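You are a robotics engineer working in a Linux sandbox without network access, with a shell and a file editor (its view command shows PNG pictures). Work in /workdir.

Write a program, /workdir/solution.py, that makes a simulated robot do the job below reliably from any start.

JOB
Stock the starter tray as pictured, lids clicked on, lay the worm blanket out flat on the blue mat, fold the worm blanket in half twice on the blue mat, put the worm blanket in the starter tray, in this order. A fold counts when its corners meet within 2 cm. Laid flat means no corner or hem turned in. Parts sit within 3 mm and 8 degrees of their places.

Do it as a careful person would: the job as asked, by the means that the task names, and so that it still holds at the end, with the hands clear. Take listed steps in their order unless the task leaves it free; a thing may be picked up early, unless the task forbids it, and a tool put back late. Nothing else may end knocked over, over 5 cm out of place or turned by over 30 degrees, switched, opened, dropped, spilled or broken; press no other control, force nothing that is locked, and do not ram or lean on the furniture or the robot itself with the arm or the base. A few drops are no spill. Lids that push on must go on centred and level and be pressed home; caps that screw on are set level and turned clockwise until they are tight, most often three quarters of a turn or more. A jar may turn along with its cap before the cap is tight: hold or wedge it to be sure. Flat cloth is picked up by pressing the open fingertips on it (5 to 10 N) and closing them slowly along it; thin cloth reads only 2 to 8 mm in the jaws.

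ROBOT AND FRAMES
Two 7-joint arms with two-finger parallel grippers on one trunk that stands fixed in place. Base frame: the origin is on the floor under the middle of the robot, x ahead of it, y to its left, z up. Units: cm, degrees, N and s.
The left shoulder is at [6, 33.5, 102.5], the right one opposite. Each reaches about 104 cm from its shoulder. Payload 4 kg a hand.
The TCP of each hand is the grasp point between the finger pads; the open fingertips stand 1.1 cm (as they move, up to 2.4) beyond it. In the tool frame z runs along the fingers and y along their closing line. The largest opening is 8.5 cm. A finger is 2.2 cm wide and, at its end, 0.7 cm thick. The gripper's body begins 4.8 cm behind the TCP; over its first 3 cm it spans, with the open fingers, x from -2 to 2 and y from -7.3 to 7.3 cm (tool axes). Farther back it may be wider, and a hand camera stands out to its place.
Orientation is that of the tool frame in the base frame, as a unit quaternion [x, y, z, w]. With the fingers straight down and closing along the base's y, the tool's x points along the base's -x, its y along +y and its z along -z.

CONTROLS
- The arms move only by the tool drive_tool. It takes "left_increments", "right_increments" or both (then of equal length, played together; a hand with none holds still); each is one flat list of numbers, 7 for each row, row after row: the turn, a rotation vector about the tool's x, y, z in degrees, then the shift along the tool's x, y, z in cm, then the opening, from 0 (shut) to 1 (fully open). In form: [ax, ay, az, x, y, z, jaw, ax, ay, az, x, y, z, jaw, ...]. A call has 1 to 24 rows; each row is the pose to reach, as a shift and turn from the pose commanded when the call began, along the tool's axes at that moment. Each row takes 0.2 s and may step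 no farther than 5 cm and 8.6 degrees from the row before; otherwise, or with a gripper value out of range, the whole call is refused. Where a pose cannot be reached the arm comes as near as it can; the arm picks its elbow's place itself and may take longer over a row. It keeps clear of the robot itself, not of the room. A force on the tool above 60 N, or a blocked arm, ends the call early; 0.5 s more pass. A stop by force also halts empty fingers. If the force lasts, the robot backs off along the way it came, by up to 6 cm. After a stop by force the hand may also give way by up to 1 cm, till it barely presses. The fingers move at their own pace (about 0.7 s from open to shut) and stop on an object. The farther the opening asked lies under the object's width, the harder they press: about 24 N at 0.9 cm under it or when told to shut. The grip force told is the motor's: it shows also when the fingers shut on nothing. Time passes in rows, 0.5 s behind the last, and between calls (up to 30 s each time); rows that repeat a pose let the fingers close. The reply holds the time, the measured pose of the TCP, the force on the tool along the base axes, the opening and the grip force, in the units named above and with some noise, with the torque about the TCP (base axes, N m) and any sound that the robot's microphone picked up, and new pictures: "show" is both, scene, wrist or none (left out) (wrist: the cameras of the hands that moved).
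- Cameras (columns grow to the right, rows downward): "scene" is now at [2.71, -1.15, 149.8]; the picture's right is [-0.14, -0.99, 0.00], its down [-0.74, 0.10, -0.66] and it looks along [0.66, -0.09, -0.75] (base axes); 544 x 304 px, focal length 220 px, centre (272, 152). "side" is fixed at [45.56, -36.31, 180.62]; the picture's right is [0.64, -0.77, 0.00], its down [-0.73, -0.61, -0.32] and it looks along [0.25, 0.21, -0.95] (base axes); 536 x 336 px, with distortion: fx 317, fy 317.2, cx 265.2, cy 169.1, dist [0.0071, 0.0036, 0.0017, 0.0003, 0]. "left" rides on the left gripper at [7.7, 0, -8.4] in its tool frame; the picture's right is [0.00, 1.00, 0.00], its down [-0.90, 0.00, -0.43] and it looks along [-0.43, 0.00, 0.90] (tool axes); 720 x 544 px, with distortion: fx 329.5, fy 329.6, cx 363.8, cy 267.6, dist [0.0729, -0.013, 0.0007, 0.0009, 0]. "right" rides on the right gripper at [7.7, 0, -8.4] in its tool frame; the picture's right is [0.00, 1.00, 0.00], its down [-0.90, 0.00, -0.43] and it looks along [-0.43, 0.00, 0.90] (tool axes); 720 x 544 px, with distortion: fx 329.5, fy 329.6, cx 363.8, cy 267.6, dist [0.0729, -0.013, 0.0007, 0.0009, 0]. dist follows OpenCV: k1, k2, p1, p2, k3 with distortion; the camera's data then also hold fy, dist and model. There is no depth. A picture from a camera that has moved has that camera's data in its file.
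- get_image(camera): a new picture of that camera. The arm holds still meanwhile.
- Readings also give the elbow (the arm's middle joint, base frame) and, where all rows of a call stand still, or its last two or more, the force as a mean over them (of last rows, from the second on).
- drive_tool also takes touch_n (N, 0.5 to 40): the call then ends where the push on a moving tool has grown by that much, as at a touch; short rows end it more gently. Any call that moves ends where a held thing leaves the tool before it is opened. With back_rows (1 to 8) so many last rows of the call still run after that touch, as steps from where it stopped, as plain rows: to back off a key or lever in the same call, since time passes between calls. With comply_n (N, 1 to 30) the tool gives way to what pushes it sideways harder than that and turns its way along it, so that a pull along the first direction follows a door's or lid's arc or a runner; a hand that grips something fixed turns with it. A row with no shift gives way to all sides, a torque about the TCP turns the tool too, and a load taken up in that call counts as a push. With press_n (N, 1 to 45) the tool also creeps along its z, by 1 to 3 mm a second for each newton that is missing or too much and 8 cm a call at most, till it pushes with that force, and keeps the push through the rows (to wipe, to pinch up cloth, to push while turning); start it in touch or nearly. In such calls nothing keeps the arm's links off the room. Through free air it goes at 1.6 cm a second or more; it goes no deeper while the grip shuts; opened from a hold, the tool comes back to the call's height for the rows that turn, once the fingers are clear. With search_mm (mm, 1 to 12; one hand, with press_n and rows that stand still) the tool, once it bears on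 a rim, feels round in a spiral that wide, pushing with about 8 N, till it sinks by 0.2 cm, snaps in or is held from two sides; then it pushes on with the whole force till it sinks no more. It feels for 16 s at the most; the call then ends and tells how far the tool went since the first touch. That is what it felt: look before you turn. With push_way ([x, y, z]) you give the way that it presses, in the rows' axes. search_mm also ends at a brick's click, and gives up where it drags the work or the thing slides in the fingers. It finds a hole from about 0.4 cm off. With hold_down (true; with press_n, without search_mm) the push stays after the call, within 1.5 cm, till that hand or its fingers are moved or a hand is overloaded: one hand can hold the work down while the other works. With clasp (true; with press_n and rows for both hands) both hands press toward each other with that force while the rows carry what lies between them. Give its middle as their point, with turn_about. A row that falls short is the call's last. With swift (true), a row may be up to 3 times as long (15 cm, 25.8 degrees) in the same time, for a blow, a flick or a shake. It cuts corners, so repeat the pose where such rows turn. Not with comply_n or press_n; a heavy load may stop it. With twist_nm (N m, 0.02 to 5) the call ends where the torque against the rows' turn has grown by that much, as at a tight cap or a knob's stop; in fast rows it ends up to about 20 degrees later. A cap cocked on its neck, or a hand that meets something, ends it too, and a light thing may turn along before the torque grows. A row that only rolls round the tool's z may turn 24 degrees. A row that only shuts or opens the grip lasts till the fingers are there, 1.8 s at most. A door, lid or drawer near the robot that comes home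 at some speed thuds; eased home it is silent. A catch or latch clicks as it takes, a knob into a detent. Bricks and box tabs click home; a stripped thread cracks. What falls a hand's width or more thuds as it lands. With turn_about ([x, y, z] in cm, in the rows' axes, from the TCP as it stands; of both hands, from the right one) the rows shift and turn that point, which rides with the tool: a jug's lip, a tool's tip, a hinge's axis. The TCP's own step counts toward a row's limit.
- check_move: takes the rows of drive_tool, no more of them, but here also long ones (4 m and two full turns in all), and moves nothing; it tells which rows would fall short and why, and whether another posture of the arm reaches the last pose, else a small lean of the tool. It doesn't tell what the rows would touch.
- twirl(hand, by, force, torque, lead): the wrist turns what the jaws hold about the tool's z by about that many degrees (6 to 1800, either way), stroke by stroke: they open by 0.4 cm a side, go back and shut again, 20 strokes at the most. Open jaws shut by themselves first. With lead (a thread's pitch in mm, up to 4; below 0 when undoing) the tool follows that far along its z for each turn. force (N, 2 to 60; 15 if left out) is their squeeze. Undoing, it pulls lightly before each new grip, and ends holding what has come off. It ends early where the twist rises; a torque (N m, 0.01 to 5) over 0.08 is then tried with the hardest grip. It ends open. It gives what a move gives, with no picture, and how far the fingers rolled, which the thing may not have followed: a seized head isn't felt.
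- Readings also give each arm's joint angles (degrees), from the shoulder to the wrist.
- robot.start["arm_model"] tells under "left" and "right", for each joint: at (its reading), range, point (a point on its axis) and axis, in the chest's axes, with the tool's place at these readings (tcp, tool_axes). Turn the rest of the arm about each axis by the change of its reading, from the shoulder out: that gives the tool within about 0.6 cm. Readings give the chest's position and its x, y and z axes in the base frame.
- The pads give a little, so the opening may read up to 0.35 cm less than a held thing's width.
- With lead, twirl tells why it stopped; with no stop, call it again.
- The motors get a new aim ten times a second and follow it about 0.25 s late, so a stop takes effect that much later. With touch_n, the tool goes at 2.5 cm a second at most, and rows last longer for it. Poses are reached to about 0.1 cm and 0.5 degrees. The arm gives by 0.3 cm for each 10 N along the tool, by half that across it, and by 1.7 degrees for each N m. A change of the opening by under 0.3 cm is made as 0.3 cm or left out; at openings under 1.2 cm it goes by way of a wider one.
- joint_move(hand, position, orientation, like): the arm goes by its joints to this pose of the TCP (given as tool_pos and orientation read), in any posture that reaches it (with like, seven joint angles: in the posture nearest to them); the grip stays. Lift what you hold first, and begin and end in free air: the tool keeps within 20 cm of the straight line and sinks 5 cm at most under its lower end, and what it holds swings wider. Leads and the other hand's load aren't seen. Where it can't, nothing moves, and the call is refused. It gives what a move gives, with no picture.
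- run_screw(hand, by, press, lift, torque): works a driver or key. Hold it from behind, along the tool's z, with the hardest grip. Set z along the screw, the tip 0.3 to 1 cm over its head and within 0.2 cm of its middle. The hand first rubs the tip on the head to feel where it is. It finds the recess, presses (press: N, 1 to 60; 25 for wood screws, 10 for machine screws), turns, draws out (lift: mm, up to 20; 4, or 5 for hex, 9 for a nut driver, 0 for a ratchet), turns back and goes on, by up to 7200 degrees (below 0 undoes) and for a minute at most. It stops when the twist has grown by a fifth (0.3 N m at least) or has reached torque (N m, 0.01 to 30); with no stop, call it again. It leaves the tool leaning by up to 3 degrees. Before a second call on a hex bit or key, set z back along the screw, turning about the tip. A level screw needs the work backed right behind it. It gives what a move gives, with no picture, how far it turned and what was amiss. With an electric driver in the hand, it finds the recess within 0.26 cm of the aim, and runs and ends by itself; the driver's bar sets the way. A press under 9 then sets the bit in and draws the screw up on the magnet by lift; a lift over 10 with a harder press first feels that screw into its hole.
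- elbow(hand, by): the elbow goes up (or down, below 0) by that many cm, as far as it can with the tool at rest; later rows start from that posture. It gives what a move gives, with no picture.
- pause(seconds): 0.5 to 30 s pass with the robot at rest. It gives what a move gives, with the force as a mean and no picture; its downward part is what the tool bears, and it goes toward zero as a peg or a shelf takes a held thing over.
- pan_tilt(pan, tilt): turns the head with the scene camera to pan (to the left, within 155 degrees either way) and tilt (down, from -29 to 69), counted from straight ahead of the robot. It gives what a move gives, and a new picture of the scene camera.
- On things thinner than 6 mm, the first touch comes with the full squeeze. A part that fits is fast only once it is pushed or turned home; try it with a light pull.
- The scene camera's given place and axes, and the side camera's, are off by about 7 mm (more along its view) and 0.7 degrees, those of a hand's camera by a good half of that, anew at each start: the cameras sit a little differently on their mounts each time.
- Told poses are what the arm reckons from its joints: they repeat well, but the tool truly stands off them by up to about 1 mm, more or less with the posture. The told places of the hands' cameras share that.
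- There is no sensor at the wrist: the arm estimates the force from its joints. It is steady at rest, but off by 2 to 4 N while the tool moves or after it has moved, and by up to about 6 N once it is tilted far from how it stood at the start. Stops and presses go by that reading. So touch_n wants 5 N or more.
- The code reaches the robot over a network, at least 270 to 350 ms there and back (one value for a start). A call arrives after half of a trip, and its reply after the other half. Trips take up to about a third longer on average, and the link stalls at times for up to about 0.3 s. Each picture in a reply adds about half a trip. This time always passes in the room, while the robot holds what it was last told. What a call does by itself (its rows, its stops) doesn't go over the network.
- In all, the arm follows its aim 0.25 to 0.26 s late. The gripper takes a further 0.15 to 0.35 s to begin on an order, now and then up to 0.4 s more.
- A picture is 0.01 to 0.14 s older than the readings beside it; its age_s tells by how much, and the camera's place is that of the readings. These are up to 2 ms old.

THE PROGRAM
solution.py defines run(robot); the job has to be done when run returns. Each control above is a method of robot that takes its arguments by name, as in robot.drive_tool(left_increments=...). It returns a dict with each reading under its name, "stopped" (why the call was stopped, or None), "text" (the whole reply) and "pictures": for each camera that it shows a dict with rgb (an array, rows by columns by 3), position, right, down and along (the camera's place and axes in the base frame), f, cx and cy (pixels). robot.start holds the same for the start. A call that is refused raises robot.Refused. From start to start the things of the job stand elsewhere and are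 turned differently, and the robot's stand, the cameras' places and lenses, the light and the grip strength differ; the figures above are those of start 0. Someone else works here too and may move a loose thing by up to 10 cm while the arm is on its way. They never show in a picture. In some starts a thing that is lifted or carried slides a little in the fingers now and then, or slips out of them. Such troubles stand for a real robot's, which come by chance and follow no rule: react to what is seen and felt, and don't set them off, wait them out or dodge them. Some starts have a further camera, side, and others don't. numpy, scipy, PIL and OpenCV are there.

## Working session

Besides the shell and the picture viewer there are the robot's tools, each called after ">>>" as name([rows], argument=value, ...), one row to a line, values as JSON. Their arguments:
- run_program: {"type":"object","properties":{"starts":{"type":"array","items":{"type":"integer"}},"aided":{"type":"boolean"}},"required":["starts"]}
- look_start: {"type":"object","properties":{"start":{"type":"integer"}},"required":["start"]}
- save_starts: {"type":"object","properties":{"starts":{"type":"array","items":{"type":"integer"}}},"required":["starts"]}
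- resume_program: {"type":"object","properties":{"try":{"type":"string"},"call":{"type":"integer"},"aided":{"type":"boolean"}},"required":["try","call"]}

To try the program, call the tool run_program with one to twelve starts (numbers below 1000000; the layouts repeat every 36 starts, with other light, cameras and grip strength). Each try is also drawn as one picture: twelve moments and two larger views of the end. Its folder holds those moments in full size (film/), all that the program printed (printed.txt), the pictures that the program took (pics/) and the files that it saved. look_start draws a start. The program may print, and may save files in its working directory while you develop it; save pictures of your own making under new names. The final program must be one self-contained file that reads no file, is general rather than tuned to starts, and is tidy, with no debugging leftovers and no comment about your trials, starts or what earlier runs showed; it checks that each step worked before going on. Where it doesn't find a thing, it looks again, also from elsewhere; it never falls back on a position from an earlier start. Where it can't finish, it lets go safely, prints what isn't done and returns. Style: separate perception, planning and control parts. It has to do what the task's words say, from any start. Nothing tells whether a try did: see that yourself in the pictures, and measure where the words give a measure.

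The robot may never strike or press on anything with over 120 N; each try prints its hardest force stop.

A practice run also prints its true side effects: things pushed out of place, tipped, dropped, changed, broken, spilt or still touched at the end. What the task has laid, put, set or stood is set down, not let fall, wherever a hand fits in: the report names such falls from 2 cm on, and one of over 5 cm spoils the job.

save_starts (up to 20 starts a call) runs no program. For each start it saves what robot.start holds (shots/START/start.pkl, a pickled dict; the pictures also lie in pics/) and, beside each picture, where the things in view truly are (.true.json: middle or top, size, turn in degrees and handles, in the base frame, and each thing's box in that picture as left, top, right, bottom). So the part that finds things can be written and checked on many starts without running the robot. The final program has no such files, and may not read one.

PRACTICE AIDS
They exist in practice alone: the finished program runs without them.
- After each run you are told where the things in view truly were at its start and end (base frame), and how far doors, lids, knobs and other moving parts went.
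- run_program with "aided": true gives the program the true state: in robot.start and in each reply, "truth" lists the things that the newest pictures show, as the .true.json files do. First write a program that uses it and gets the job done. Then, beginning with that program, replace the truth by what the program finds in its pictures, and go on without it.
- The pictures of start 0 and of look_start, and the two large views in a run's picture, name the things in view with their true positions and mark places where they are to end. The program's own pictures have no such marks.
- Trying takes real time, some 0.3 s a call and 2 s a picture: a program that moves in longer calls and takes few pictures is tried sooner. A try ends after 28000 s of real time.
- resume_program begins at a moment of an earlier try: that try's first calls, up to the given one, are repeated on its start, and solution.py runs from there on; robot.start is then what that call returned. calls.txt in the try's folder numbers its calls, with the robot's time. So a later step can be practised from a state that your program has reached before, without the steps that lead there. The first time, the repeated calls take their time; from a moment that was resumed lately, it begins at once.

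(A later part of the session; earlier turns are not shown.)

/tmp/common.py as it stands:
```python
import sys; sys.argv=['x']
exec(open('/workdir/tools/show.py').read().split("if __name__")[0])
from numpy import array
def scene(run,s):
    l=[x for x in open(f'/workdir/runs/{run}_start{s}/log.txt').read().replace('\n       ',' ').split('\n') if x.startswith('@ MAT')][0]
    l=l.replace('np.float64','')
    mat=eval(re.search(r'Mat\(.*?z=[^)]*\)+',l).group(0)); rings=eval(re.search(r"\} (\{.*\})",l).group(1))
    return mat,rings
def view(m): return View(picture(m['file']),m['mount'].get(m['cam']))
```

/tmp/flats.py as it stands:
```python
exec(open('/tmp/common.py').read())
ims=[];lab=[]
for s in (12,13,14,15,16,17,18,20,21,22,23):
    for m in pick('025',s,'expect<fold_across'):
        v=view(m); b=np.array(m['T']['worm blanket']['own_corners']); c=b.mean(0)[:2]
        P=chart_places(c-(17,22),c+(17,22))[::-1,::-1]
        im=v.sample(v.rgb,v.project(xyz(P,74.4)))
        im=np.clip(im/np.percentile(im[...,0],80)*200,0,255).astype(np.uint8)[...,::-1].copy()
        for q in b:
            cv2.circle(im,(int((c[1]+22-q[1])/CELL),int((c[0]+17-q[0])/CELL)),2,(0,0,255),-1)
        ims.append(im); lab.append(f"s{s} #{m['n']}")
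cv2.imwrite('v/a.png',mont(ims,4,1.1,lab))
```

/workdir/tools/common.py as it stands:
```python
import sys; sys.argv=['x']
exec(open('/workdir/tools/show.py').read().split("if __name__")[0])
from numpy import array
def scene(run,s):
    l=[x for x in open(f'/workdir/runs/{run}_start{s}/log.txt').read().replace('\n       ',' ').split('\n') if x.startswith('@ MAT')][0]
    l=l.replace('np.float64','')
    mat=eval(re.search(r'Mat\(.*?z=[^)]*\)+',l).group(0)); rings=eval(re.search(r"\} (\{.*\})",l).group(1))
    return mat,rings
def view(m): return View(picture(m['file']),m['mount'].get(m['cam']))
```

View /workdir/v/a.png

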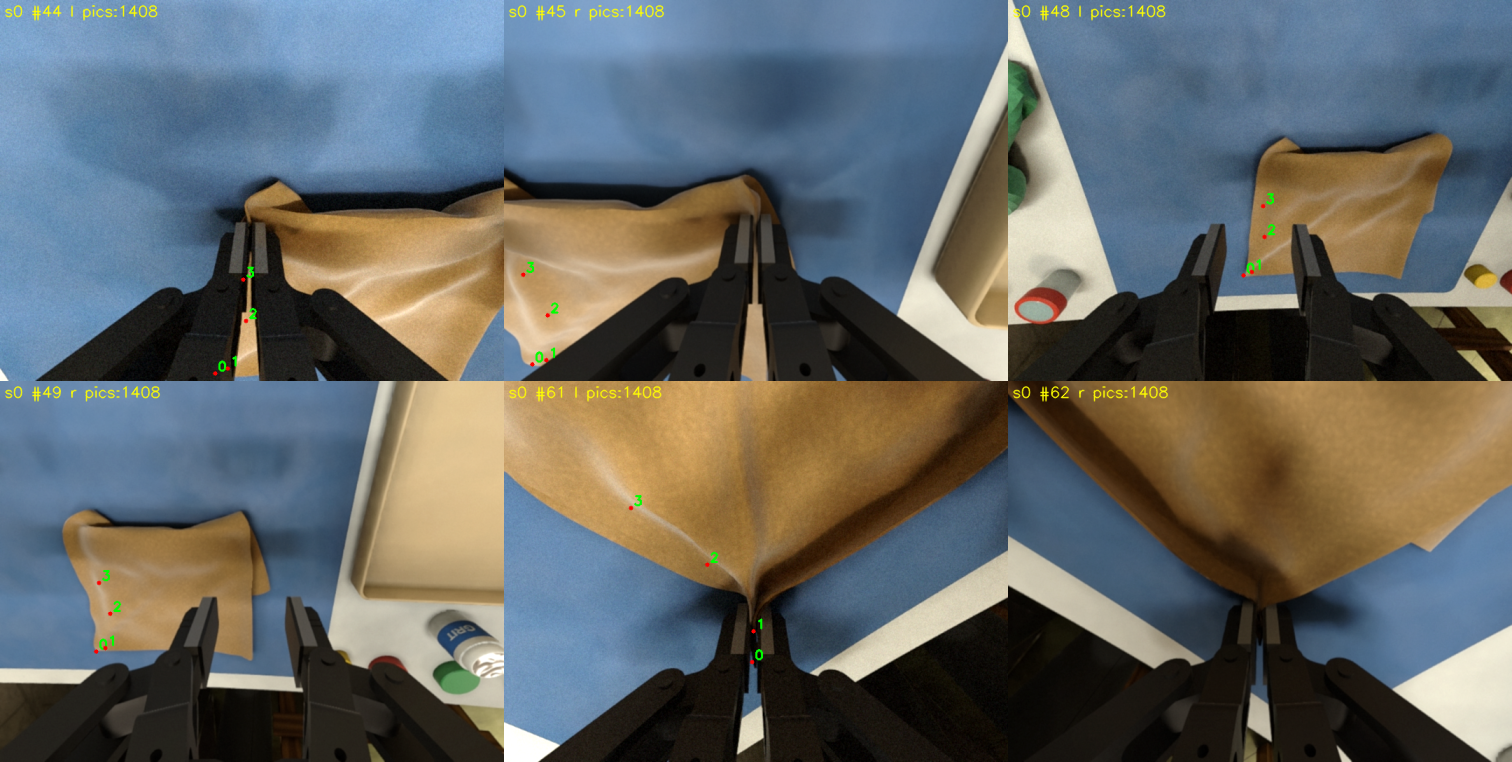

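```bash
cd /workdir; cat tools/offs.py; python tools/offs.py 031 48,49,50,51,52,53,54,55,56,57,58,59 | cut -c1-220
```

```text
# true corner offsets relative to the top corner, after fold 1 / fold 2 / pack
import sys,re,numpy as np
np.set_printoptions(precision=1,suppress=True,linewidth=200,sign='+',floatmode='fixed')
run=sys.argv[1]
for s in sys.argv[2].split(','):
    ev=None; out=[]; order=None; last=None; held=[]
    for l in open(f'/workdir/runs/{run}_start{s}/log.txt'):
        if l.startswith('@ STROKE') and 'dres' in l: ev='dress'
        if l.startswith('@ held'): held+=re.findall(r'([lr])\[[^]]*7[45]\.\d?\s*\] w([\d.]+)',l)
        if l.startswith('@ breadth'): held.append(('b',l.split()[2]))
        if l.startswith('@ laid') and order is not None: ev='laid'
        if l.startswith('@ FOLD_ACROSS') and last is not None:
            c=last; m=c.mean(0); order=[int(np.argmax((c-m)[:,:2]@d)) for d in((1,1),(1,-1),(-1,-1),(-1,1))]; held=[]
            print(s,'flat',seen)
        if l.startswith('@ OPEN_UP'): order=None; ev=None
        if l.startswith('TRUE survey') and '[[' in l:
            last=np.array(eval(re.search(r'\[\[.*?\]\]',l).group(0))); op=float(re.search(r'open ([\d.]+)',l).group(1))
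        if l.startswith('@ SEEN'):
            seen=re.sub(r' true.*','',l[7:].strip())
            if ev and order is not None:
                c=last[order]   # FL FR NR NL
                if op>0.4: d=f"far {c[1]-c[0]} near {c[2]-c[3]}"; e=max(np.linalg.norm((c[1]-c[0])[:2]),np.linalg.norm((c[2]-c[3])[:2]))
                else:
                    d=' '.join(f'{n}{q[:2]-c[:,:2].mean(0)}z{q[2]-74.3:.1f}' for n,q in zip(('FL','FR','NR','NL'),c)); e=np.linalg.norm(c[:,None,:2]-c[:,:2],axis=-1).max()
                print('   ',ev,op,'%.1f'%e,d,'|',''.join(a+b+' ' for a,b in held),re.search(r'len \[.*?\]',seen).group(0) if 'len' in seen else '', re.search(r'mis \[.*?\]',seen).group(0) if 'mis' in seen else ''); held=[]
            ev=None
48 flat t485 cover 0.997 len [27.2, 36.2, 27.4, 37.7] skew 1.0 gap [0.6, 1.2] mis [1.0, 19.2, 19.2] at [69.9, 9.9] -0
    laid 0.51 0.5 far [+0.1 -0.2 -0.1] near [-0.5 -0.2 -0.1] | l0.24 r0.24  len [27.5, 18.6, 27.7, 18.8] mis [18.6, 0.4, 13.8]
    laid 0.27 4.2 FL[-0.7 +0.8]z0.6 FR[-1.0 +1.4]z0.0 NR[+2.0 -1.5]z0.1 NL[-0.2 -0.6]z0.4 | l0.24 b25.2 l0.24 r0.4  len [15.2, 18.0, 13.8, 20.6] mis [19.2, 13.5, 3.5]
48 flat t869 cover 0.999 len [27.1, 37.0, 27.3, 37.4] skew 0.3 gap [0.7, 0.5] mis [0.6, 18.9, 18.9] at [70.0, 9.1] -1
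    laid 0.5 0.8 far [+0.6 +0.5 -0.2] near [-0.2 +0.0 -0.2] | l0.29 r0.29  len [27.6, 18.4, 27.8, 18.6] mis [18.8, 0.5, 13.9]
    laid 0.34 12.7 FL[-1.0 +4.6]z0.1 FR[+6.2 -4.6]z0.0 NR[-4.0 -5.8]z0.0 NL[-1.3 +5.7]z0.4 | l0.24 b26.7 l0.24 r0.4  len [22.8, 19.0, 17.0, 24.3] mis [18.2, 10.3, 9.7]
49 flat t455 cover 0.992 len [27.1, 37.5, 27.1, 36.7] skew 0.8 gap [0.3, 0.6] mis [0.5, 19.0, 19.0] at [68.6, 10.4] -1
    laid 0.51 1.0 far [+0.8 -0.6 +0.1] near [+0.3 -0.3 -0.1] | l0.19 r0.19  len [27.5, 18.8, 27.6, 18.5] mis [18.7, 0.9, 13.7]
    laid 0.25 1.1 FL[-0.1 -0.4]z0.8 FR[+0.4 +0.5]z0.5 NR[+0.2 -0.1]z0.1 NL[-0.6 +0.0]z0.0 | l0.31 b24.9 r0.68  len [13.5, 18.4, 13.7, 18.6] mis [18.8, 13.8, 0.4]
    laid 0.26 1.6 FL[-0.2 -0.5]z0.9 FR[+0.7 +0.4]z0.6 NR[+0.3 +0.1]z0.2 NL[-0.9 +0.1]z0.2 | l0.31 r0.31  len [13.3, 18.5, 13.9, 18.5] mis [18.7, 14.0, 0.6]
50 flat t389 cover 0.991 len [26.8, 37.5, 26.8, 37.2] skew 0.8 gap [0.6, 0.7] mis [0.6, 19.0, 19.0] at [70.8, 10.6] -5
    laid 0.52 1.4 far [+0.8 +1.1 -1.3] near [-0.2 -0.8 -0.5] | l0.23 r0.23  len [27.3, 18.8, 27.3, 18.6] mis [18.6, 0.5, 13.4]
    dress 0.5 2.8 far [+1.4 +1.2 -1.2] near [-2.2 -1.8 -0.4] | l0.23 b27.2  len [27.1, 18.7, 27.5, 18.5] mis [18.7, 2.1, 13.6]
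    dress 0.5 3.0 far [+1.4 +1.4 -1.2] near [-2.4 -1.8 -0.4] |  len [27.4, 18.9, 27.3, 18.4] mis [18.8, 1.8, 13.5]
    dress 0.5 2.9 far [+1.3 +1.4 -1.2] near [-2.3 -1.7 -0.4] |  len [27.4, 18.9, 27.2, 18.4] mis [18.8, 1.7, 13.5]
51 flat t956 cover 1.010 len [27.2, 37.2, 27.6, 37.5] skew 0.1 gap [0.4, 0.2] mis [0.5, 19.0, 19.0] at [69.8, 9.2] 0
53 flat t355 cover 1.010 len [27.3, 37.2, 27.5, 37.4] skew 0.0 gap [0.9, 0.7] mis [0.7, 18.9, 18.9] at [69.9, 10.2] 2
    laid 0.52 1.1 far [+0.0 -0.2 -0.6] near [-0.8 +0.8 -1.0] | l0.25 r0.25  len [27.6, 18.7, 27.7, 18.7] mis [18.5, 0.5, 13.8]
    laid 0.34 13.2 FL[-0.9 +5.6]z1.5 FR[+6.7 -3.3]z1.3 NR[-5.7 -6.7]z0.0 NL[-0.2 +4.5]z0.0 | l0.25 b26.5 l0.25 r0.25  len [22.7, 18.5, 17.3, 24.2] mis [18.7, 10.0, 9.4]
54 flat t879 cover 0.986 len [26.9, 37.6, 26.9, 37.1] skew 0.4 gap [1.8, 1.7] mis [1.3, 19.1, 19.1] at [68.9, 11.4] 3
    laid 0.5 5.7 far [-0.5 +0.8 +0.5] near [-4.7 +3.2 -1.0] | l0.24 r0.2  len [28.2, 18.8, 27.4, 18.3] mis [18.9, 0.9, 14.3]
    dress 0.5 6.0 far [-0.6 +0.8 +0.4] near [-4.8 +3.6 -0.5] |  len [28.2, 18.8, 27.1, 18.1] mis [19.1, 0.9, 14.3]
    dress 0.5 6.0 far [-0.6 +0.8 +0.5] near [-4.6 +3.9 -0.6] |  len [28.0, 18.6, 27.4, 18.1] mis [19.1, 0.9, 14.1]
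    laid 0.26 4.3 FL[+0.2 +0.5]z0.4 FR[-0.5 +1.8]z0.9 NR[+1.8 +0.1]z0.2 NL[-1.6 -2.4]z0.0 | l0.27 b25.4 l0.27 r0.31  len [14.7, 17.9, 13.5, 19.6] mis [19.3, 13.8, 1.9]
55 flat t866 cover 0.998 len [27.3, 37.2, 27.3, 36.6] skew 0.3 gap [0.4, 0.7] mis [0.6, 18.7, 18.7] at [68.6, 9.2] 1
    laid 0.5 0.9 far [+0.9 -0.1 -0.9] near [-0.3 +0.6 -1.8] | l0.28 r0.24  len [27.6, 18.5, 27.5, 18.6] mis [18.7, 0.7, 13.7]
    dress 0.48 1.9 far [+1.9 -0.2 -0.2] near [-0.9 +0.4 -1.6] | l0.2 b27.6 l0.2 b27.0  len [26.6, 18.4, 27.6, 18.1] mis [19.1, 1.7, 13.7]
    dress 0.48 1.3 far [+1.2 -0.4 -0.2] near [-0.9 +0.4 -1.6] |  len [26.6, 18.4, 27.6, 18.2] mis [19.0, 1.7, 13.7]
    dress 0.48 1.3 far [+1.2 -0.4 -0.2] near [-0.4 +0.4 -1.3] |  len [26.8, 18.4, 27.6, 18.3] mis [18.9, 1.7, 13.7]
56 flat t367 cover 1.005 len [27.3, 37.5, 27.5, 36.8] skew 0.5 gap [0.3, 0.3] mis [0.4, 19.0, 19.0] at [68.8, 8.0] 0
    laid 0.51 0.6 far [+0.6 -0.2 -1.3] near [-0.1 +0.5 -1.5] | l0.24 r0.24  len [27.8, 18.6, 27.9, 18.6] mis [18.6, 0.6, 14.0]
    laid 0.26 3.4 FL[-0.4 +0.1]z1.6 FR[+1.2 +0.2]z0.2 NR[+1.2 -0.6]z0.0 NL[-2.1 +0.2]z0.0 | l0.24 b27.3 l0.33 b24.6 l0.33 r0.24  len [15.1, 18.6, 14.5, 18.4] mis [18.8, 12.8, 1.5]
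    laid 0.26 2.7 FL[-0.8 +0.1]z1.9 FR[+1.1 +0.1]z0.4 NR[+1.2 -0.1]z0.2 NL[-1.5 -0.2]z0.2 | l0.39 r0.36  len [14.5, 18.3, 14.1, 18.6] mis [18.9, 13.2, 1.3]
56 flat t1145 cover 0.992 len [27.1, 37.2, 27.2, 36.8] skew 0.1 gap [1.2, 1.2] mis [1.1, 18.7, 18.7] at [69.6, 9.2] -0
    laid 0.52 3.7 far [-3.6 +0.9 +0.9] near [-1.9 -0.5 -0.2] | l0.27 r0.24  len [29.0, 18.4, 27.6, 19.3] mis [18.8, 2.6, 15.1]
    dress 0.53 5.8 far [-4.4 +1.0 +1.0] near [-4.8 -3.2 -0.1] |  len [31.7, 19.7, 27.8, 17.7] mis [19.5, 4.4, 17.8]
57 flat t580 cover 0.991 len [26.8, 37.5, 27.3, 36.6] skew 0.7 gap [0.8, 1.2] mis [0.6, 19.0, 19.0] at [68.7, 8.5] -1
    laid 0.5 1.0 far [+0.7 -0.7 -1.0] near [+0.4 -0.2 -0.5] | l0.21 r0.23  len [27.9, 18.9, 27.7, 18.6] mis [18.6, 0.6, 14.0]
    dress 0.5 2.5 far [+1.7 -1.1 -0.9] near [-2.0 -1.5 -0.7] | l0.21 b28.1  len [27.4, 18.6, 27.6, 19.4] mis [18.6, 1.5, 13.7]
    dress 0.51 2.5 far [+0.2 +0.4 -0.9] near [-2.0 -1.5 -0.7] |  len [27.5, 19.0, 27.3, 18.5] mis [18.7, 1.5, 13.6]
    dress 0.51 1.9 far [+0.2 +0.4 -0.9] near [-1.3 -1.4 -0.6] |  len [27.5, 19.0, 27.4, 18.5] mis [18.7, 1.1, 13.6]
    laid 0.26 4.1 FL[-0.2 -0.1]z1.4 FR[-0.4 +0.6]z0.0 NR[+2.2 -1.1]z1.1 NL[-1.5 +0.6]z0.0 | l0.21 b24.7 r0.32  len [15.8, 18.2, 13.6, 19.0] mis [19.0, 13.7, 2.0]
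57 flat t978 cover 1.008 len [27.4, 37.1, 27.2, 37.5] skew 0.2 gap [0.3, 0.2] mis [0.4, 19.0, 19.0] at [69.8, 8.8] 0
    laid 0.52 0.3 far [+0.3 -0.1 -1.2] near [+0.2 -0.1 -0.6] | l0.21 r0.21  len [27.4, 18.8, 27.8, 18.9] mis [18.4, 0.6, 13.9]
    dress 0.51 2.6 far [-0.2 +1.1 -1.2] near [-2.2 -1.4 -0.5] | l0.21 b27.9  len [27.6, 18.9, 27.5, 18.5] mis [18.7, 1.5, 13.7]
    dress 0.51 2.3 far [-0.2 +1.1 -1.2] near [-1.7 -1.5 -0.4] |  len [27.7, 18.9, 27.5, 18.6] mis [18.6, 1.6, 13.8]
    dress 0.51 1.9 far [-0.2 +1.0 -1.2] near [-1.1 -1.5 -0.2] |  len [27.7, 18.9, 27.5, 18.5] mis [18.7, 1.0, 13.8]
58 flat t345 cover 1.007 len [27.4, 36.9, 27.3, 37.5] skew 0.6 gap [0.2, 0.3] mis [0.3, 19.0, 19.0] at [69.9, 7.3] -0
    laid 0.5 0.9 far [+0.8 +0.5 -0.9] near [+0.3 +0.6 -1.2] | l0.24 r0.24  len [28.2, 17.7, 27.3, 18.7] mis [19.5, 1.2, 14.3]
    laid 0.26 1.6 FL[-0.2 -0.6]z1.3 FR[+0.7 +0.2]z0.4 NR[+0.4 +0.2]z0.0 NL[-0.9 +0.2]z0.0 | l0.37 b25.4 l0.37 r0.37  len [14.2, 18.8, 13.4, 18.7] mis [18.5, 13.9, 0.8]
    laid 0.26 0.9 FL[-0.3 -0.4]z1.5 FR[+0.4 +0.1]z0.5 NR[+0.2 +0.3]z0.3 NL[-0.4 +0.1]z0.2 | l0.31 r0.41  len [13.8, 18.6, 13.3, 18.6] mis [18.6, 14.0, 2.1]
59 flat t243 cover 0.987 len [27.0, 37.5, 27.0, 36.6] skew 1.2 gap [0.6, 1.1] mis [0.6, 19.0, 19.0] at [68.2, 9.7] 3
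    laid 0.51 0.4 far [+0.0 -0.4 +0.0] near [+0.1 -0.1 -0.1] | l0.19 r0.19  len [27.4, 18.7, 27.5, 18.6] mis [18.6, 0.3, 13.6]
    laid 0.25 3.3 FL[+0.4 +1.2]z0.0 FR[+0.6 +0.7]z0.0 NR[+0.4 -0.4]z0.0 NL[-1.4 -1.6]z0.1 | l0.41 b25.4 r0.19  len [13.8, 17.0, 14.9, 20.5] mis [20.2, 13.5, 2.2]
59 flat t576 cover 0.996 len [27.1, 36.7, 27.4, 37.3] skew 0.1 gap [0.7, 0.6] mis [0.6, 18.8, 18.8] at [68.3, 10.5] 0
    laid 0.5 1.6 far [-0.7 -1.4 +0.9] near [+0.2 -0.1 -0.1] | l0.19 r0.19  len [27.5, 18.8, 27.7, 18.6] mis [18.6, 0.8, 13.8]
    dress 0.49 4.0 far [+3.1 -2.6 +0.7] near [-0.4 +0.5 -0.2] | l0.24 b27.7  len [27.4, 18.7, 27.6, 18.7] mis [18.5, 2.8, 13.7]
    dress 0.49 4.0 far [+3.1 -2.6 +0.7] near [-0.4 +0.5 -0.2] |  len [27.5, 18.7, 27.6, 18.8] mis [18.5, 2.8, 13.7]
    dress 0.49 4.0 far [+3.1 -2.6 +0.7] near [-0.4 +0.5 -0.2] |  len [27.3, 18.6, 27.6, 18.7] mis [18.6, 2.7, 13.7]
    dress 0.49 4.0 far [+3.1 -2.6 +0.7] near [-0.4 +0.5 -0.2] |  len [26.9, 18.6, 27.9, 18.8] mis [18.6, 2.7, 14.0]
    dress 0.49 4.0 far [+3.1 -2.6 +0.7] near [-0.4 +0.5 -0.2] |  len [27.3, 18.7, 27.7, 18.8] mis [18.5, 2.8, 13.8]
```

```bash
cd /workdir; cat tools/flats.py; cat tools/seq.py; python tools/seq.py 031 48,49,50,51,52,53,54,55,56,57,58,59 | cut -c1-1800
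```

```text
# flats.py RUN starts lo hi [cols scale] -> charts of surveys in sequence with true corners
import sys; ARG=sys.argv[1:]
exec(open('/workdir/tools/common.py').read())
def events(run,s):
    ev=[]
    for l in open(f'/workdir/runs/{run}_start{s}/log.txt'):
        m=re.match(r'@ (OPEN_UP|SPREAD|WIPE|FOLD_ACROSS|FOLD_AGAIN|PACK|STROKE|DRESS|TOW) t\d+ call (\d+) ?(.*)',l)
        if m: ev.append([int(m.group(2)),m.group(1)[:2]+(' '+m.group(3).strip()[:2] if m.group(1)=='SPREAD' else (' far' if '[ ' in m.group(3)[:9] else ' near') if m.group(1)=='WIPE' else ' '+m.group(3)[:4]+m.group(3)[9:11] if m.group(1)=='STROKE' else '')])
        if l.startswith('@ taut') and ev: ev[-1][1]+=' T'+l.split()[2][:2]
    return ev
def chart(m,c=(70,9.5),half=(19,23),gain=500):
    v=view(m); c=np.array(c); P=chart_places(c-half,c+half)[::-1,::-1]
    rgb=v.sample(v.rgb,v.project(xyz(P,74.6))); g=np.log(rgb.mean(-1)+.01).astype(np.float32)
    hp=cv2.GaussianBlur(g,(0,0),0.8)-cv2.GaussianBlur(g,(0,0),4)
    im=np.clip(rgb[...,::-1]*150/np.percentile(rgb,70)*0.8+gain*hp[...,None],0,255).astype(np.uint8).copy()
    b=m['T'].get('worm blanket')
    for q in (b['own_corners'] if b else []):
        cv2.circle(im,(int((c[1]+half[1]-q[1])/CELL),int((c[0]+half[0]-q[0])/CELL)),4,(0,0,255) if q[2]>74.45 else (0,255,0),-1)
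    return im
if __name__=='__main__':
    run=ARG[0]; ims=[];lab=[]
    for s in ARG[1].split(','):
        ev=events(run,s)
        for m in pick(run,s,'survey.*lay_flat'):
            b=m['T'].get('worm blanket')
            if b and float(ARG[2])<=b['lies_open']<=float(ARG[3]):
                ims.append(chart(m)); lab.append(f"s{s}#{m['n']} {b['lies_open']} "+([e[1] for e in ev if e[0]<m['n']] or [''])[-1])
    k=int(ARG[6]) if len(ARG)>6 else 0; n=int(ARG[7]) if len(ARG)>7 else 30
    print(len(ims)); cv2.imwrite('v/a.png',mont(ims[k:k+n],int(ARG[4]),float(ARG[5]),lab[k:k+n]))
import sys,re
run=sys.argv[1]
for s in sys.argv[2].split(','):
    out=[]
    for l in open(f'/workdir/runs/{run}_start{s}/log.txt'):
        if l.startswith('TRUE survey'):
            m=re.search(r'open ([\d.]+)',l); out.append(m.group(1)[1:] if m.group(1)[0]=='0' else '1.0')
        elif l.startswith('@ TAIL'):
            m=re.search(r'length ([\d.]+)',l); out.append('t%d'%float(m.group(1)))
        elif l.startswith('@ taut'):
            out.append('T'+l.split()[2][:2])
        elif re.match(r'@ (OPEN_UP|SPREAD|STROKE|FOLD_ACROSS|FOLD_AGAIN|PACK|STOCKED)',l):
            w=l.split(); out.append('|'+(w[1][:6] if w[1]!='STROKE' else w[5][:4]+w[5][9:11])+('(%s,c%s)'%(w[2],w[4]) if w[1]!='STOCKED' else w[2]))
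        elif l.startswith('trouble') and out:
            out.append('!'+l[9:].strip().replace('the blanket','B').replace(' ','_')[:24])
    print(s,' '.join(out)); print()
48 .25 |OPEN_U(t51,c23) t38 T40 .54 |SPREAD(t134,c49) T30 .79 |wipe(t185,c67) .89 |wipe(t201,c74) .91 |unro_u(t217,c81) .7 |wipe(t233,c88) .86 |wipe(t250,c95) .95 |wipe(t269,c102) !stopped_in_row_10_(left_ .94 |unro_u(t292,c113) .85 |wipe(t306,c119) .91 |wipe(t324,c126) .97 |wipe(t342,c133) .97 |unro_u(t359,c140) .88 |wipe(t372,c146) .94 |wipe(t389,c153) .98 |SPREAD(t407,c161) T35 .94 |wipe(t454,c178) .97 |wipe(t469,c185) .99 |FOLD_A(t485,c192) !stopped_in_row_3_(right_ |FOLD_A(t523,c205) .51 |PACK(t584,c232) .27 !B_does_not_lie_as_it_sho .27 |OPEN_U(t606,c245) t38 T40 .5 |SPREAD(t687,c270) T32 .8 |wipe(t742,c288) .9 |wipe(t758,c295) .93 |wipe(t776,c302) .97 |wipe(t792,c309) .99 |unro_u(t809,c316) .96 |wipe(t823,c322) .99 |unro_u(t838,c329) .95 |wipe(t851,c335) .99 |FOLD_A(t869,c342) |FOLD_A(t904,c354) .5 |PACK(t959,c377) .34 !B_does_not_lie_as_it_sho .34 |OPEN_U(t980,c390) !stopped_in_row_17_(right .18 |OPEN_U(t1023,c406) !the_fingers_did_not_catc .19 |OPEN_U(t1058,c422) !the_fingers_did_not_catc .19 |OPEN_U(t1096,c438) !the_fingers_did_not_catc .19 |OPEN_U(t1129,c454) t27

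49 .25 |OPEN_U(t53,c23) t36 t37 T37 t41 t41 !B's_lowest_point_could_n .18 |OPEN_U(t254,c95) t28 t48 T40 .52 |SPREAD(t387,c137) !stopped_in_row_4_(right_ T35 .95 |wipe(t440,c155) .99 |FOLD_A(t455,c162) |FOLD_A(t487,c174) .51 |PACK(t555,c201) .25 .26 .26 .26 |OPEN_U(t632,c241) t39 T36 t38 T40 .55 |SPREAD(t760,c283) T32 .69 |SPREAD(t824,c302) T30 .67 |SPREAD(t880,c321) !stopped_in_row_3_(right_ T30 .69 |OPEN_U(t930,c340) !stopped_in_row_1_(left_h t30 !stopped_in_row_12_(right

50 .24 |OPEN_U(t56,c23) t29 t44 T40 .55 |SPREAD(t188,c66) T32 .85 |SPREAD(t240,c85) !stopped_in_row_4_(right_ .87 |wipe(t276,c100) .97 |wipe(t294,c107) .99 |unro_o(t311,c114) .98 |wipe(t326,c120) .99 |unro_u(t343,c127) .94 |wipe(t357,c133) .99 |unro_o(t376,c140) .99 |FOLD_A(t389,c146) |FOLD_A(t428,c158) .52 !the_lower_layer_was_not_ |FOLD_A(t470,c178) .5 |dres(t472,c180) .5 |dres(t491,c188) .5 |dres(t502,c194) .5 !B_does_not_lie_as_it_sho .5 |OPEN_U(t525,c207) t40 T38 t43 T40 .55 |SPREAD(t662,c249) T35 .86 |SPREAD(t710,c267) T35 .83 |wipe(t756,c284) .94 |wipe(t772,c291) .98 |unro_o(t790,c298) .97 |wipe(t804,c304) .99 |unro_u(t822,c311) .93 |wipe(t835,c317) .99 |unro_o(t854,c324) .98 |wipe(t868,c330) 1.0 |unro_u(t883,c337) .95 |wipe(t897,c343) .99 |unro_o(t917,c350) .98 |wipe(t931,c356) 1.0 |unro_u(t948,c363) .94 |SPREAD(t961,c370) !stopped_in_row_4_(left_h .9 |SPREAD(t999,c386) T34 .84 |wipe(t1050,c404) .91 |wipe(t1066,c411) .89 |unro_u(t1084,c418) .67 |OPEN_U(t1102,c425) t39 T37 t46 T40 .57 |SPREAD(t1236,c467) !B_is_not_where_it_was_se .57 |SPREAD(t1254,c479) !B_is_not_where_it_was_se .57 |OPEN_U(t1273,c490)

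51 .22 |OPEN_U(t53,c23) t29 t47 T40 .47 |SPREAD(t188,c65) T34 .51 |OPEN_U(t234,c83) t39 T40 .49 |SPREAD(t317,c109) T35 .32 |OPEN_U(t362,c126) !the_fingers_did_not_catc .31 |OPEN_U(t402,c142) t29 t46 t47 T40 .56 |OPEN_U(t566,c196) t46 T40 .55 |OPEN_U(t648,c221) t45 T40 .55 |OPEN_U(t733,c246) t31 t46 T40 .54 |SPREAD(t863,c289) T32 .92 |wipe(t922,c307) 1.0 |wipe(t939,c314) 1.0 |FOLD_A(t956,c321)

52 .24 |OPEN_U(t54,c23) t35 t47 T40 .57 |SPREAD(t176,c66) T33 .82 |wipe(t223,c84) .9 |wipe(t240,c91) .93 |wipe(t256,c98) .97 |wipe(t272,c105) .98 |unro_u(t290,c112) .88 |wipe(t309,c120) .99 |unro_u(t327,c127) .93 |wipe(t345,c135) .98 |wipe(t361,c142) 1.0 |unro_u(t379,c149) .98 |wipe(t398,c157) 1.0 |unro_u(t414,c164) .96 |wipe(t433,c172) 1.0 |SPREAD(t452,c180) !stopped_in_row_6_(left_h !the_fingers_did_not_catc .96 |SPREAD(t495,c200) T35 .9 |wipe(t540,c217) .98 |unro_u(t556,c224) .94 |wipe(t569,c230) .98 |unro_u(t585,c237) .94 |wipe(t598,c243) .98 |unro_u(t617,c250) .89 |wipe(t631,c256) .99 |unro_u(t650,c263) .93 |wipe(t664,c269) .99 |unro_u(t683,c276) .93 |wipe(t696,c282) .99 |unro_u(t714,c289) .94 |wipe(t727,c295) .99 |SPREAD(t745,c303) T33 .94 |wipe(t798,c321) .98 |unro_u(t814,c328) .91 |wipe(t828,c334) .97 |unro_u(t845,c341) .93 |wipe(t858,c347) .98 |unro_u(t876,c354) .87 |wipe(t890,c360) .97 |unro_u(t908,c367) .92 |wipe(t922,c373) .96 |unro_u(t940,c380) .88 |wipe(t955,c386) .97 |unro_u(t974,c393) .86 |wipe(t988,c399) .96 |SPREAD(t1005,c407) !stopped_in_row_4_(left_h T34 .95 |wipe(t1083,c426) 1.0 |unro_u(t1099,c433) .93 |wipe(t1112,c439) .99 |unro_u(t1130,c446) .93 |wipe(t1144,c452) .98 |unro_u(t1163,c459) .92 |wipe(t1176,c465) .99 |unro_u(t1192,c472) .93 |wipe(t1206,c478) .99 |unro_u(t1224,c485) .93 |wipe(t1238,c491) 1.0 |unro_u(t1254,c498) .96 |wipe(t1267,c504) .99 |SPREAD(t1283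,c512) T35 .92 |wipe(t1339,c529) .97 |unro_u(t1354,c536) .9 |wipe(t1368,c542)

53 .23 |OPEN_U(t54,c23) t30 t44 T40 .53 |SPREAD(t176,c66) !stopped_in_row_2_(left_h T35 .92 |wipe(t232,c84) .97 |wipe(t250,c91) .98 |unro_o(t266,c98) .99 |wipe(t279,c104) .99 |unro_u(t297,c111) .97 |wipe(t310,c117) .99 |unro_o(t325,c124) 1.0 |wipe(t338,c130) 1.0 |FOLD_A(t355,c137) |FOLD_A(t393,c149) .52 |PACK(t452,c172) .34 !B_does_not_lie_as_it_sho .34 |OPEN_U(t475,c185) t33 t37 T34 t37 T33 t37 T35 !two_opposite_corners_wer .23 |OPEN_U(t724,c266) t34 t46 T40 .55 |SPREAD(t850,c308) !stopped_in_row_3_(right_ T35 .93 |wipe(t909,c326) 1.0 |unro_u(t924,c333) .97 |wipe(t942,c341) .97 |unro_u(t957,c348) .96 |wipe(t974,c356) .98 |unro_u(t989,c363) .95 |wipe(t1006,c371) .97 |unro_u(t1022,c378) .94 |wipe(t1039,c386)

54 .22 |OPEN_U(t54,c23) t39 T37 t36 t46 T40 .55 |SPREAD(t225,c79) T35 .43 |OPEN_U(t270,c96) t40 T40 .53 |SPREAD(t355,c122) T32 .83 |wipe(t405,c140) .92 |wipe(t421,c147) .93 |unro_o(t438,c154) .91 |wipe(t452,c160) .98 |wipe(t470,c167) .93 |unro_u(t487,c174) .8 |wipe(t503,c180) .92 |wipe(t522,c187) .97 |wipe(t539,c194) .97 |unro_o(t559,c201) .88 |wipe(t575,c207) .96 |wipe(t593,c214) .97 |unro_u(t609,c221) .89 |SPREAD(t625,c228) T35 .86 |wipe(t678,c245) .91 |wipe(t696,c252) .9 |unro_u(t713,c259) .75 |wipe(t730,c265) .88 |wipe(t747,c272) .96 |unro_u(t766,c279) .83 |wipe(t781,c285) .91 |wipe(t799,c292) .96 |unro_o(t816,c299) .91 |wipe(t830,c305) .98 |unro_u(t848,c312) .91 |wipe(t862,c318) .98 |FOLD_A(t879,c325) |FOLD_A(t916,c337) .5 |dres(t921,c340) .5 |dres(t935,c346) .5 |PACK(t1014,c376) .26 !B_does_not_lie_as_it_sho .26 |OPEN_U(t1036,c389) t36 t40

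55 .23 |OPEN_U(t54,c23) t40 T38 t40 T40 .52 |SPREAD(t189,c66) !stopped_in_row_2_(right_ T31 .79 |wipe(t242,c85) .85 |wipe(t260,c92) .9 |wipe(t276,c99) .91 |unro_o(t292,c106) .81 |wipe(t307,c112) .91 |wipe(t327,c119) .91 |unro_u(t344,c126) .73 |wipe(t360,c132) .86 |wipe(t380,c139) .93 |wipe(t399,c146) .95 |unro_u(t416,c153) .86 |wipe(t431,c159) .9 |wipe(t448,c166) .95 |OPEN_U(t467,c173) t43 T40 .56 |SPREAD(t550,c199) !the_fingers_did_not_catc .56 |SPREAD(t592,c218) T35 .87 |wipe(t644,c235) .88 |wipe(t660,c242) .88 |unro_u(t677,c249) .72 |wipe(t694,c256) .82 |wipe(t712,c263) .86 |wipe(t731,c270) .92 |wipe(t747,c277) .9 |unro_u(t766,c284) .79 |wipe(t782,c290) .88 |wipe(t802,c297) .94 |wipe(t820,c304) .98 |unro_u(t838,c311) .94 |wipe(t851,c317) .99 |FOLD_A(t866,c324) !stopped_in_row_2_(left_h |FOLD_A(t905,c337) .5 !the_lower_layer_was_not_ |FOLD_A(t947,c357) .5 !the_lower_layer_was_not_ |FOLD_A(t992,c380) .48 |dres(t994,c382) .48 |dres(t1013,c390) .48 |dres(t1026,c396) .48 !B_does_not_lie_as_it_sho .48 |OPEN_U(t1048,c409) t41 T38 t39 T36 t38 T35 t43

56 .22 |OPEN_U(t51,c23) t35 t43 T40 .56 |SPREAD(t176,c66) T33 .79 |wipe(t246,c84) .88 |wipe(t265,c91) .9 |unro_u(t284,c98) .76 |wipe(t301,c105) .88 |wipe(t320,c112) .98 |unro_u(t338,c119) .96 |wipe(t351,c125) .99 |FOLD_A(t367,c132) |FOLD_A(t406,c144) .51 !the_lower_layer_was_not_ |FOLD_A(t456,c164) .49 |PACK(t518,c190) .26 .26 .26 .26 |OPEN_U(t597,c230) t37 T40 .54 |OPEN_U(t678,c254) !stopped_in_row_3_(left_h t45 T40 .56 |SPREAD(t756,c281) !stopped_in_row_7_(left_h T34 .9 |wipe(t826,c300) .98 |wipe(t842,c307) .98 |unro_u(t858,c314) .96 |wipe(t878,c322) .98 |wipe(t894,c329) .98 |unro_u(t912,c336) .96 |wipe(t932,c344) .98 |wipe(t951,c351) .99 |unro_u(t967,c358) .94 |wipe(t986,c366) .99 |unro_u(t1005,c373) .94 |wipe(t1024,c381) .99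 |unro_u(t1044,c388) .95 |SPREAD(t1064,c397) !stopped_in_row_3_(left_h T35 .91 |wipe(t1113,c415) .98 |wipe(t1128,c422) .99 |FOLD_A(t1145,c429) |FOLD_A(t1183,c441) .52 |dres(t1187,c444) .53 !B_does_not_lie_as_it_sho .53 |OPEN_U(t1212,c457)

57 .23 |OPEN_U(t51,c23) t38 T35 t40 T36 t38 T36 t40 T36 !two_opposite_corners_wer .24 |OPEN_U(t289,c107) t31 t44 T40 .56 |SPREAD(t417,c150) !stopped_in_row_3_(left_h T31 .8 |SPREAD(t479,c170) !the_fingers_did_not_catc .74 |wipe(t529,c188) .87 |wipe(t546,c195) .93 |wipe(t564,c202) .98 |FOLD_A(t580,c209) |FOLD_A(t620,c221) .5 !the_lower_layer_was_not_ |FOLD_A(t667,c241) .5 |dres(t669,c243) .5 |dres(t681,c249) .51 |dres(t699,c257) .51 |PACK(t774,c287) .26 !B_does_not_lie_as_it_sho .26 |OPEN_U(t796,c300) t45 T40 .56 |SPREAD(t871,c325) T35 .93 |wipe(t928,c342) .99 |unro_u(t945,c349) .96 |wipe(t960,c355) 1.0 |FOLD_A(t978,c362) |FOLD_A(t1016,c374) .52 !the_lower_layer_was_not_ |FOLD_A(t1060,c394) .5 |dres(t1062,c396) .51 |dres(t1080,c404) .51 |dres(t1092,c410) .51

58 .22 |OPEN_U(t53,c23) t43 t43 T40 .54 |SPREAD(t167,c61) !stopped_in_row_3_(left_h T31 .82 |wipe(t224,c80) .94 |wipe(t240,c87) .96 |unro_u(t258,c94) .78 |wipe(t276,c101) .9 |wipe(t293,c108) .98 |wipe(t312,c115) .99 |wipe(t328,c122) 1.0 |FOLD_A(t345,c129) |FOLD_A(t384,c141) .5 |PACK(t450,c167) .26 .26 !B_does_not_lie_as_it_sho .26 .26 |OPEN_U(t520,c202) t40 !stopped_in_row_12_(left_ .41 |OPEN_U(t594,c226) t34 t38 T36 t39 T35 t35 T35 !two_opposite_corners_wer .21 |OPEN_U(t836,c310) !stopped_in_row_8_(right_ .24 |OPEN_U(t873,c324) t26 t41

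59 .22 |OPEN_U(t54,c23) t34 t46 T40 .56 |SPREAD(t176,c66) T34 .92 |wipe(t227,c84) .98 |FOLD_A(t243,c91) |FOLD_A(t276,c103) .51 |PACK(t344,c130) .25 !B_does_not_lie_as_it_sho .25 |OPEN_U(t366,c143) t40 T40 .54 |SPREAD(t449,c168) !stopped_in_row_3_(left_h T35 .8 |SPREAD(t506,c187) T35 .94 |wipe(t560,c204) .98 |FOLD_A(t576,c211) |FOLD_A(t607,c223) .5 !the_lower_layer_was_not_ |FOLD_A(t648,c243) .49 |dres(t651,c245) .49 |dres(t668,c253) .49 |dres(t681,c259) .49 |dres(t694,c265) .49 |dres(t706,c271) !the_corners_of_the_first .49 |OPEN_U(t728,c282) t37 !stopped_in_row_2_(right_ T39 t45 T40 .51 |SPREAD(t871,c328) !stopped_in_row_5_(right_ T34 .83 |wipe(t925,c346) .97 |unro_u(t942,c353) .94 |wipe(t955,c359) .99 |unro_u(t972,c366) .93 |wipe(t987,c372) .98 |wipe(t1004,c379) 1.0 |unro_u(t1020,c386) .94 |wipe(t1033,c392) .99 |unro_u(t1049,c399) .93 |wipe(t1063,c405) .98 |wipe(t1080,c412) .99 |unro_u(t1096,c419) .96 |wipe(t1110,c425) .99 |SPREAD(t1126,c433) !stopped_in_row_3_(right_ .93 |SPREAD(t1167,c449) T33 .87 |wipe(t1214,c467)
```

```bash
cd /workdir; python tools/flats.py 031 52 0.7 1.0 6 0.68 0 24
```

```text
60
```

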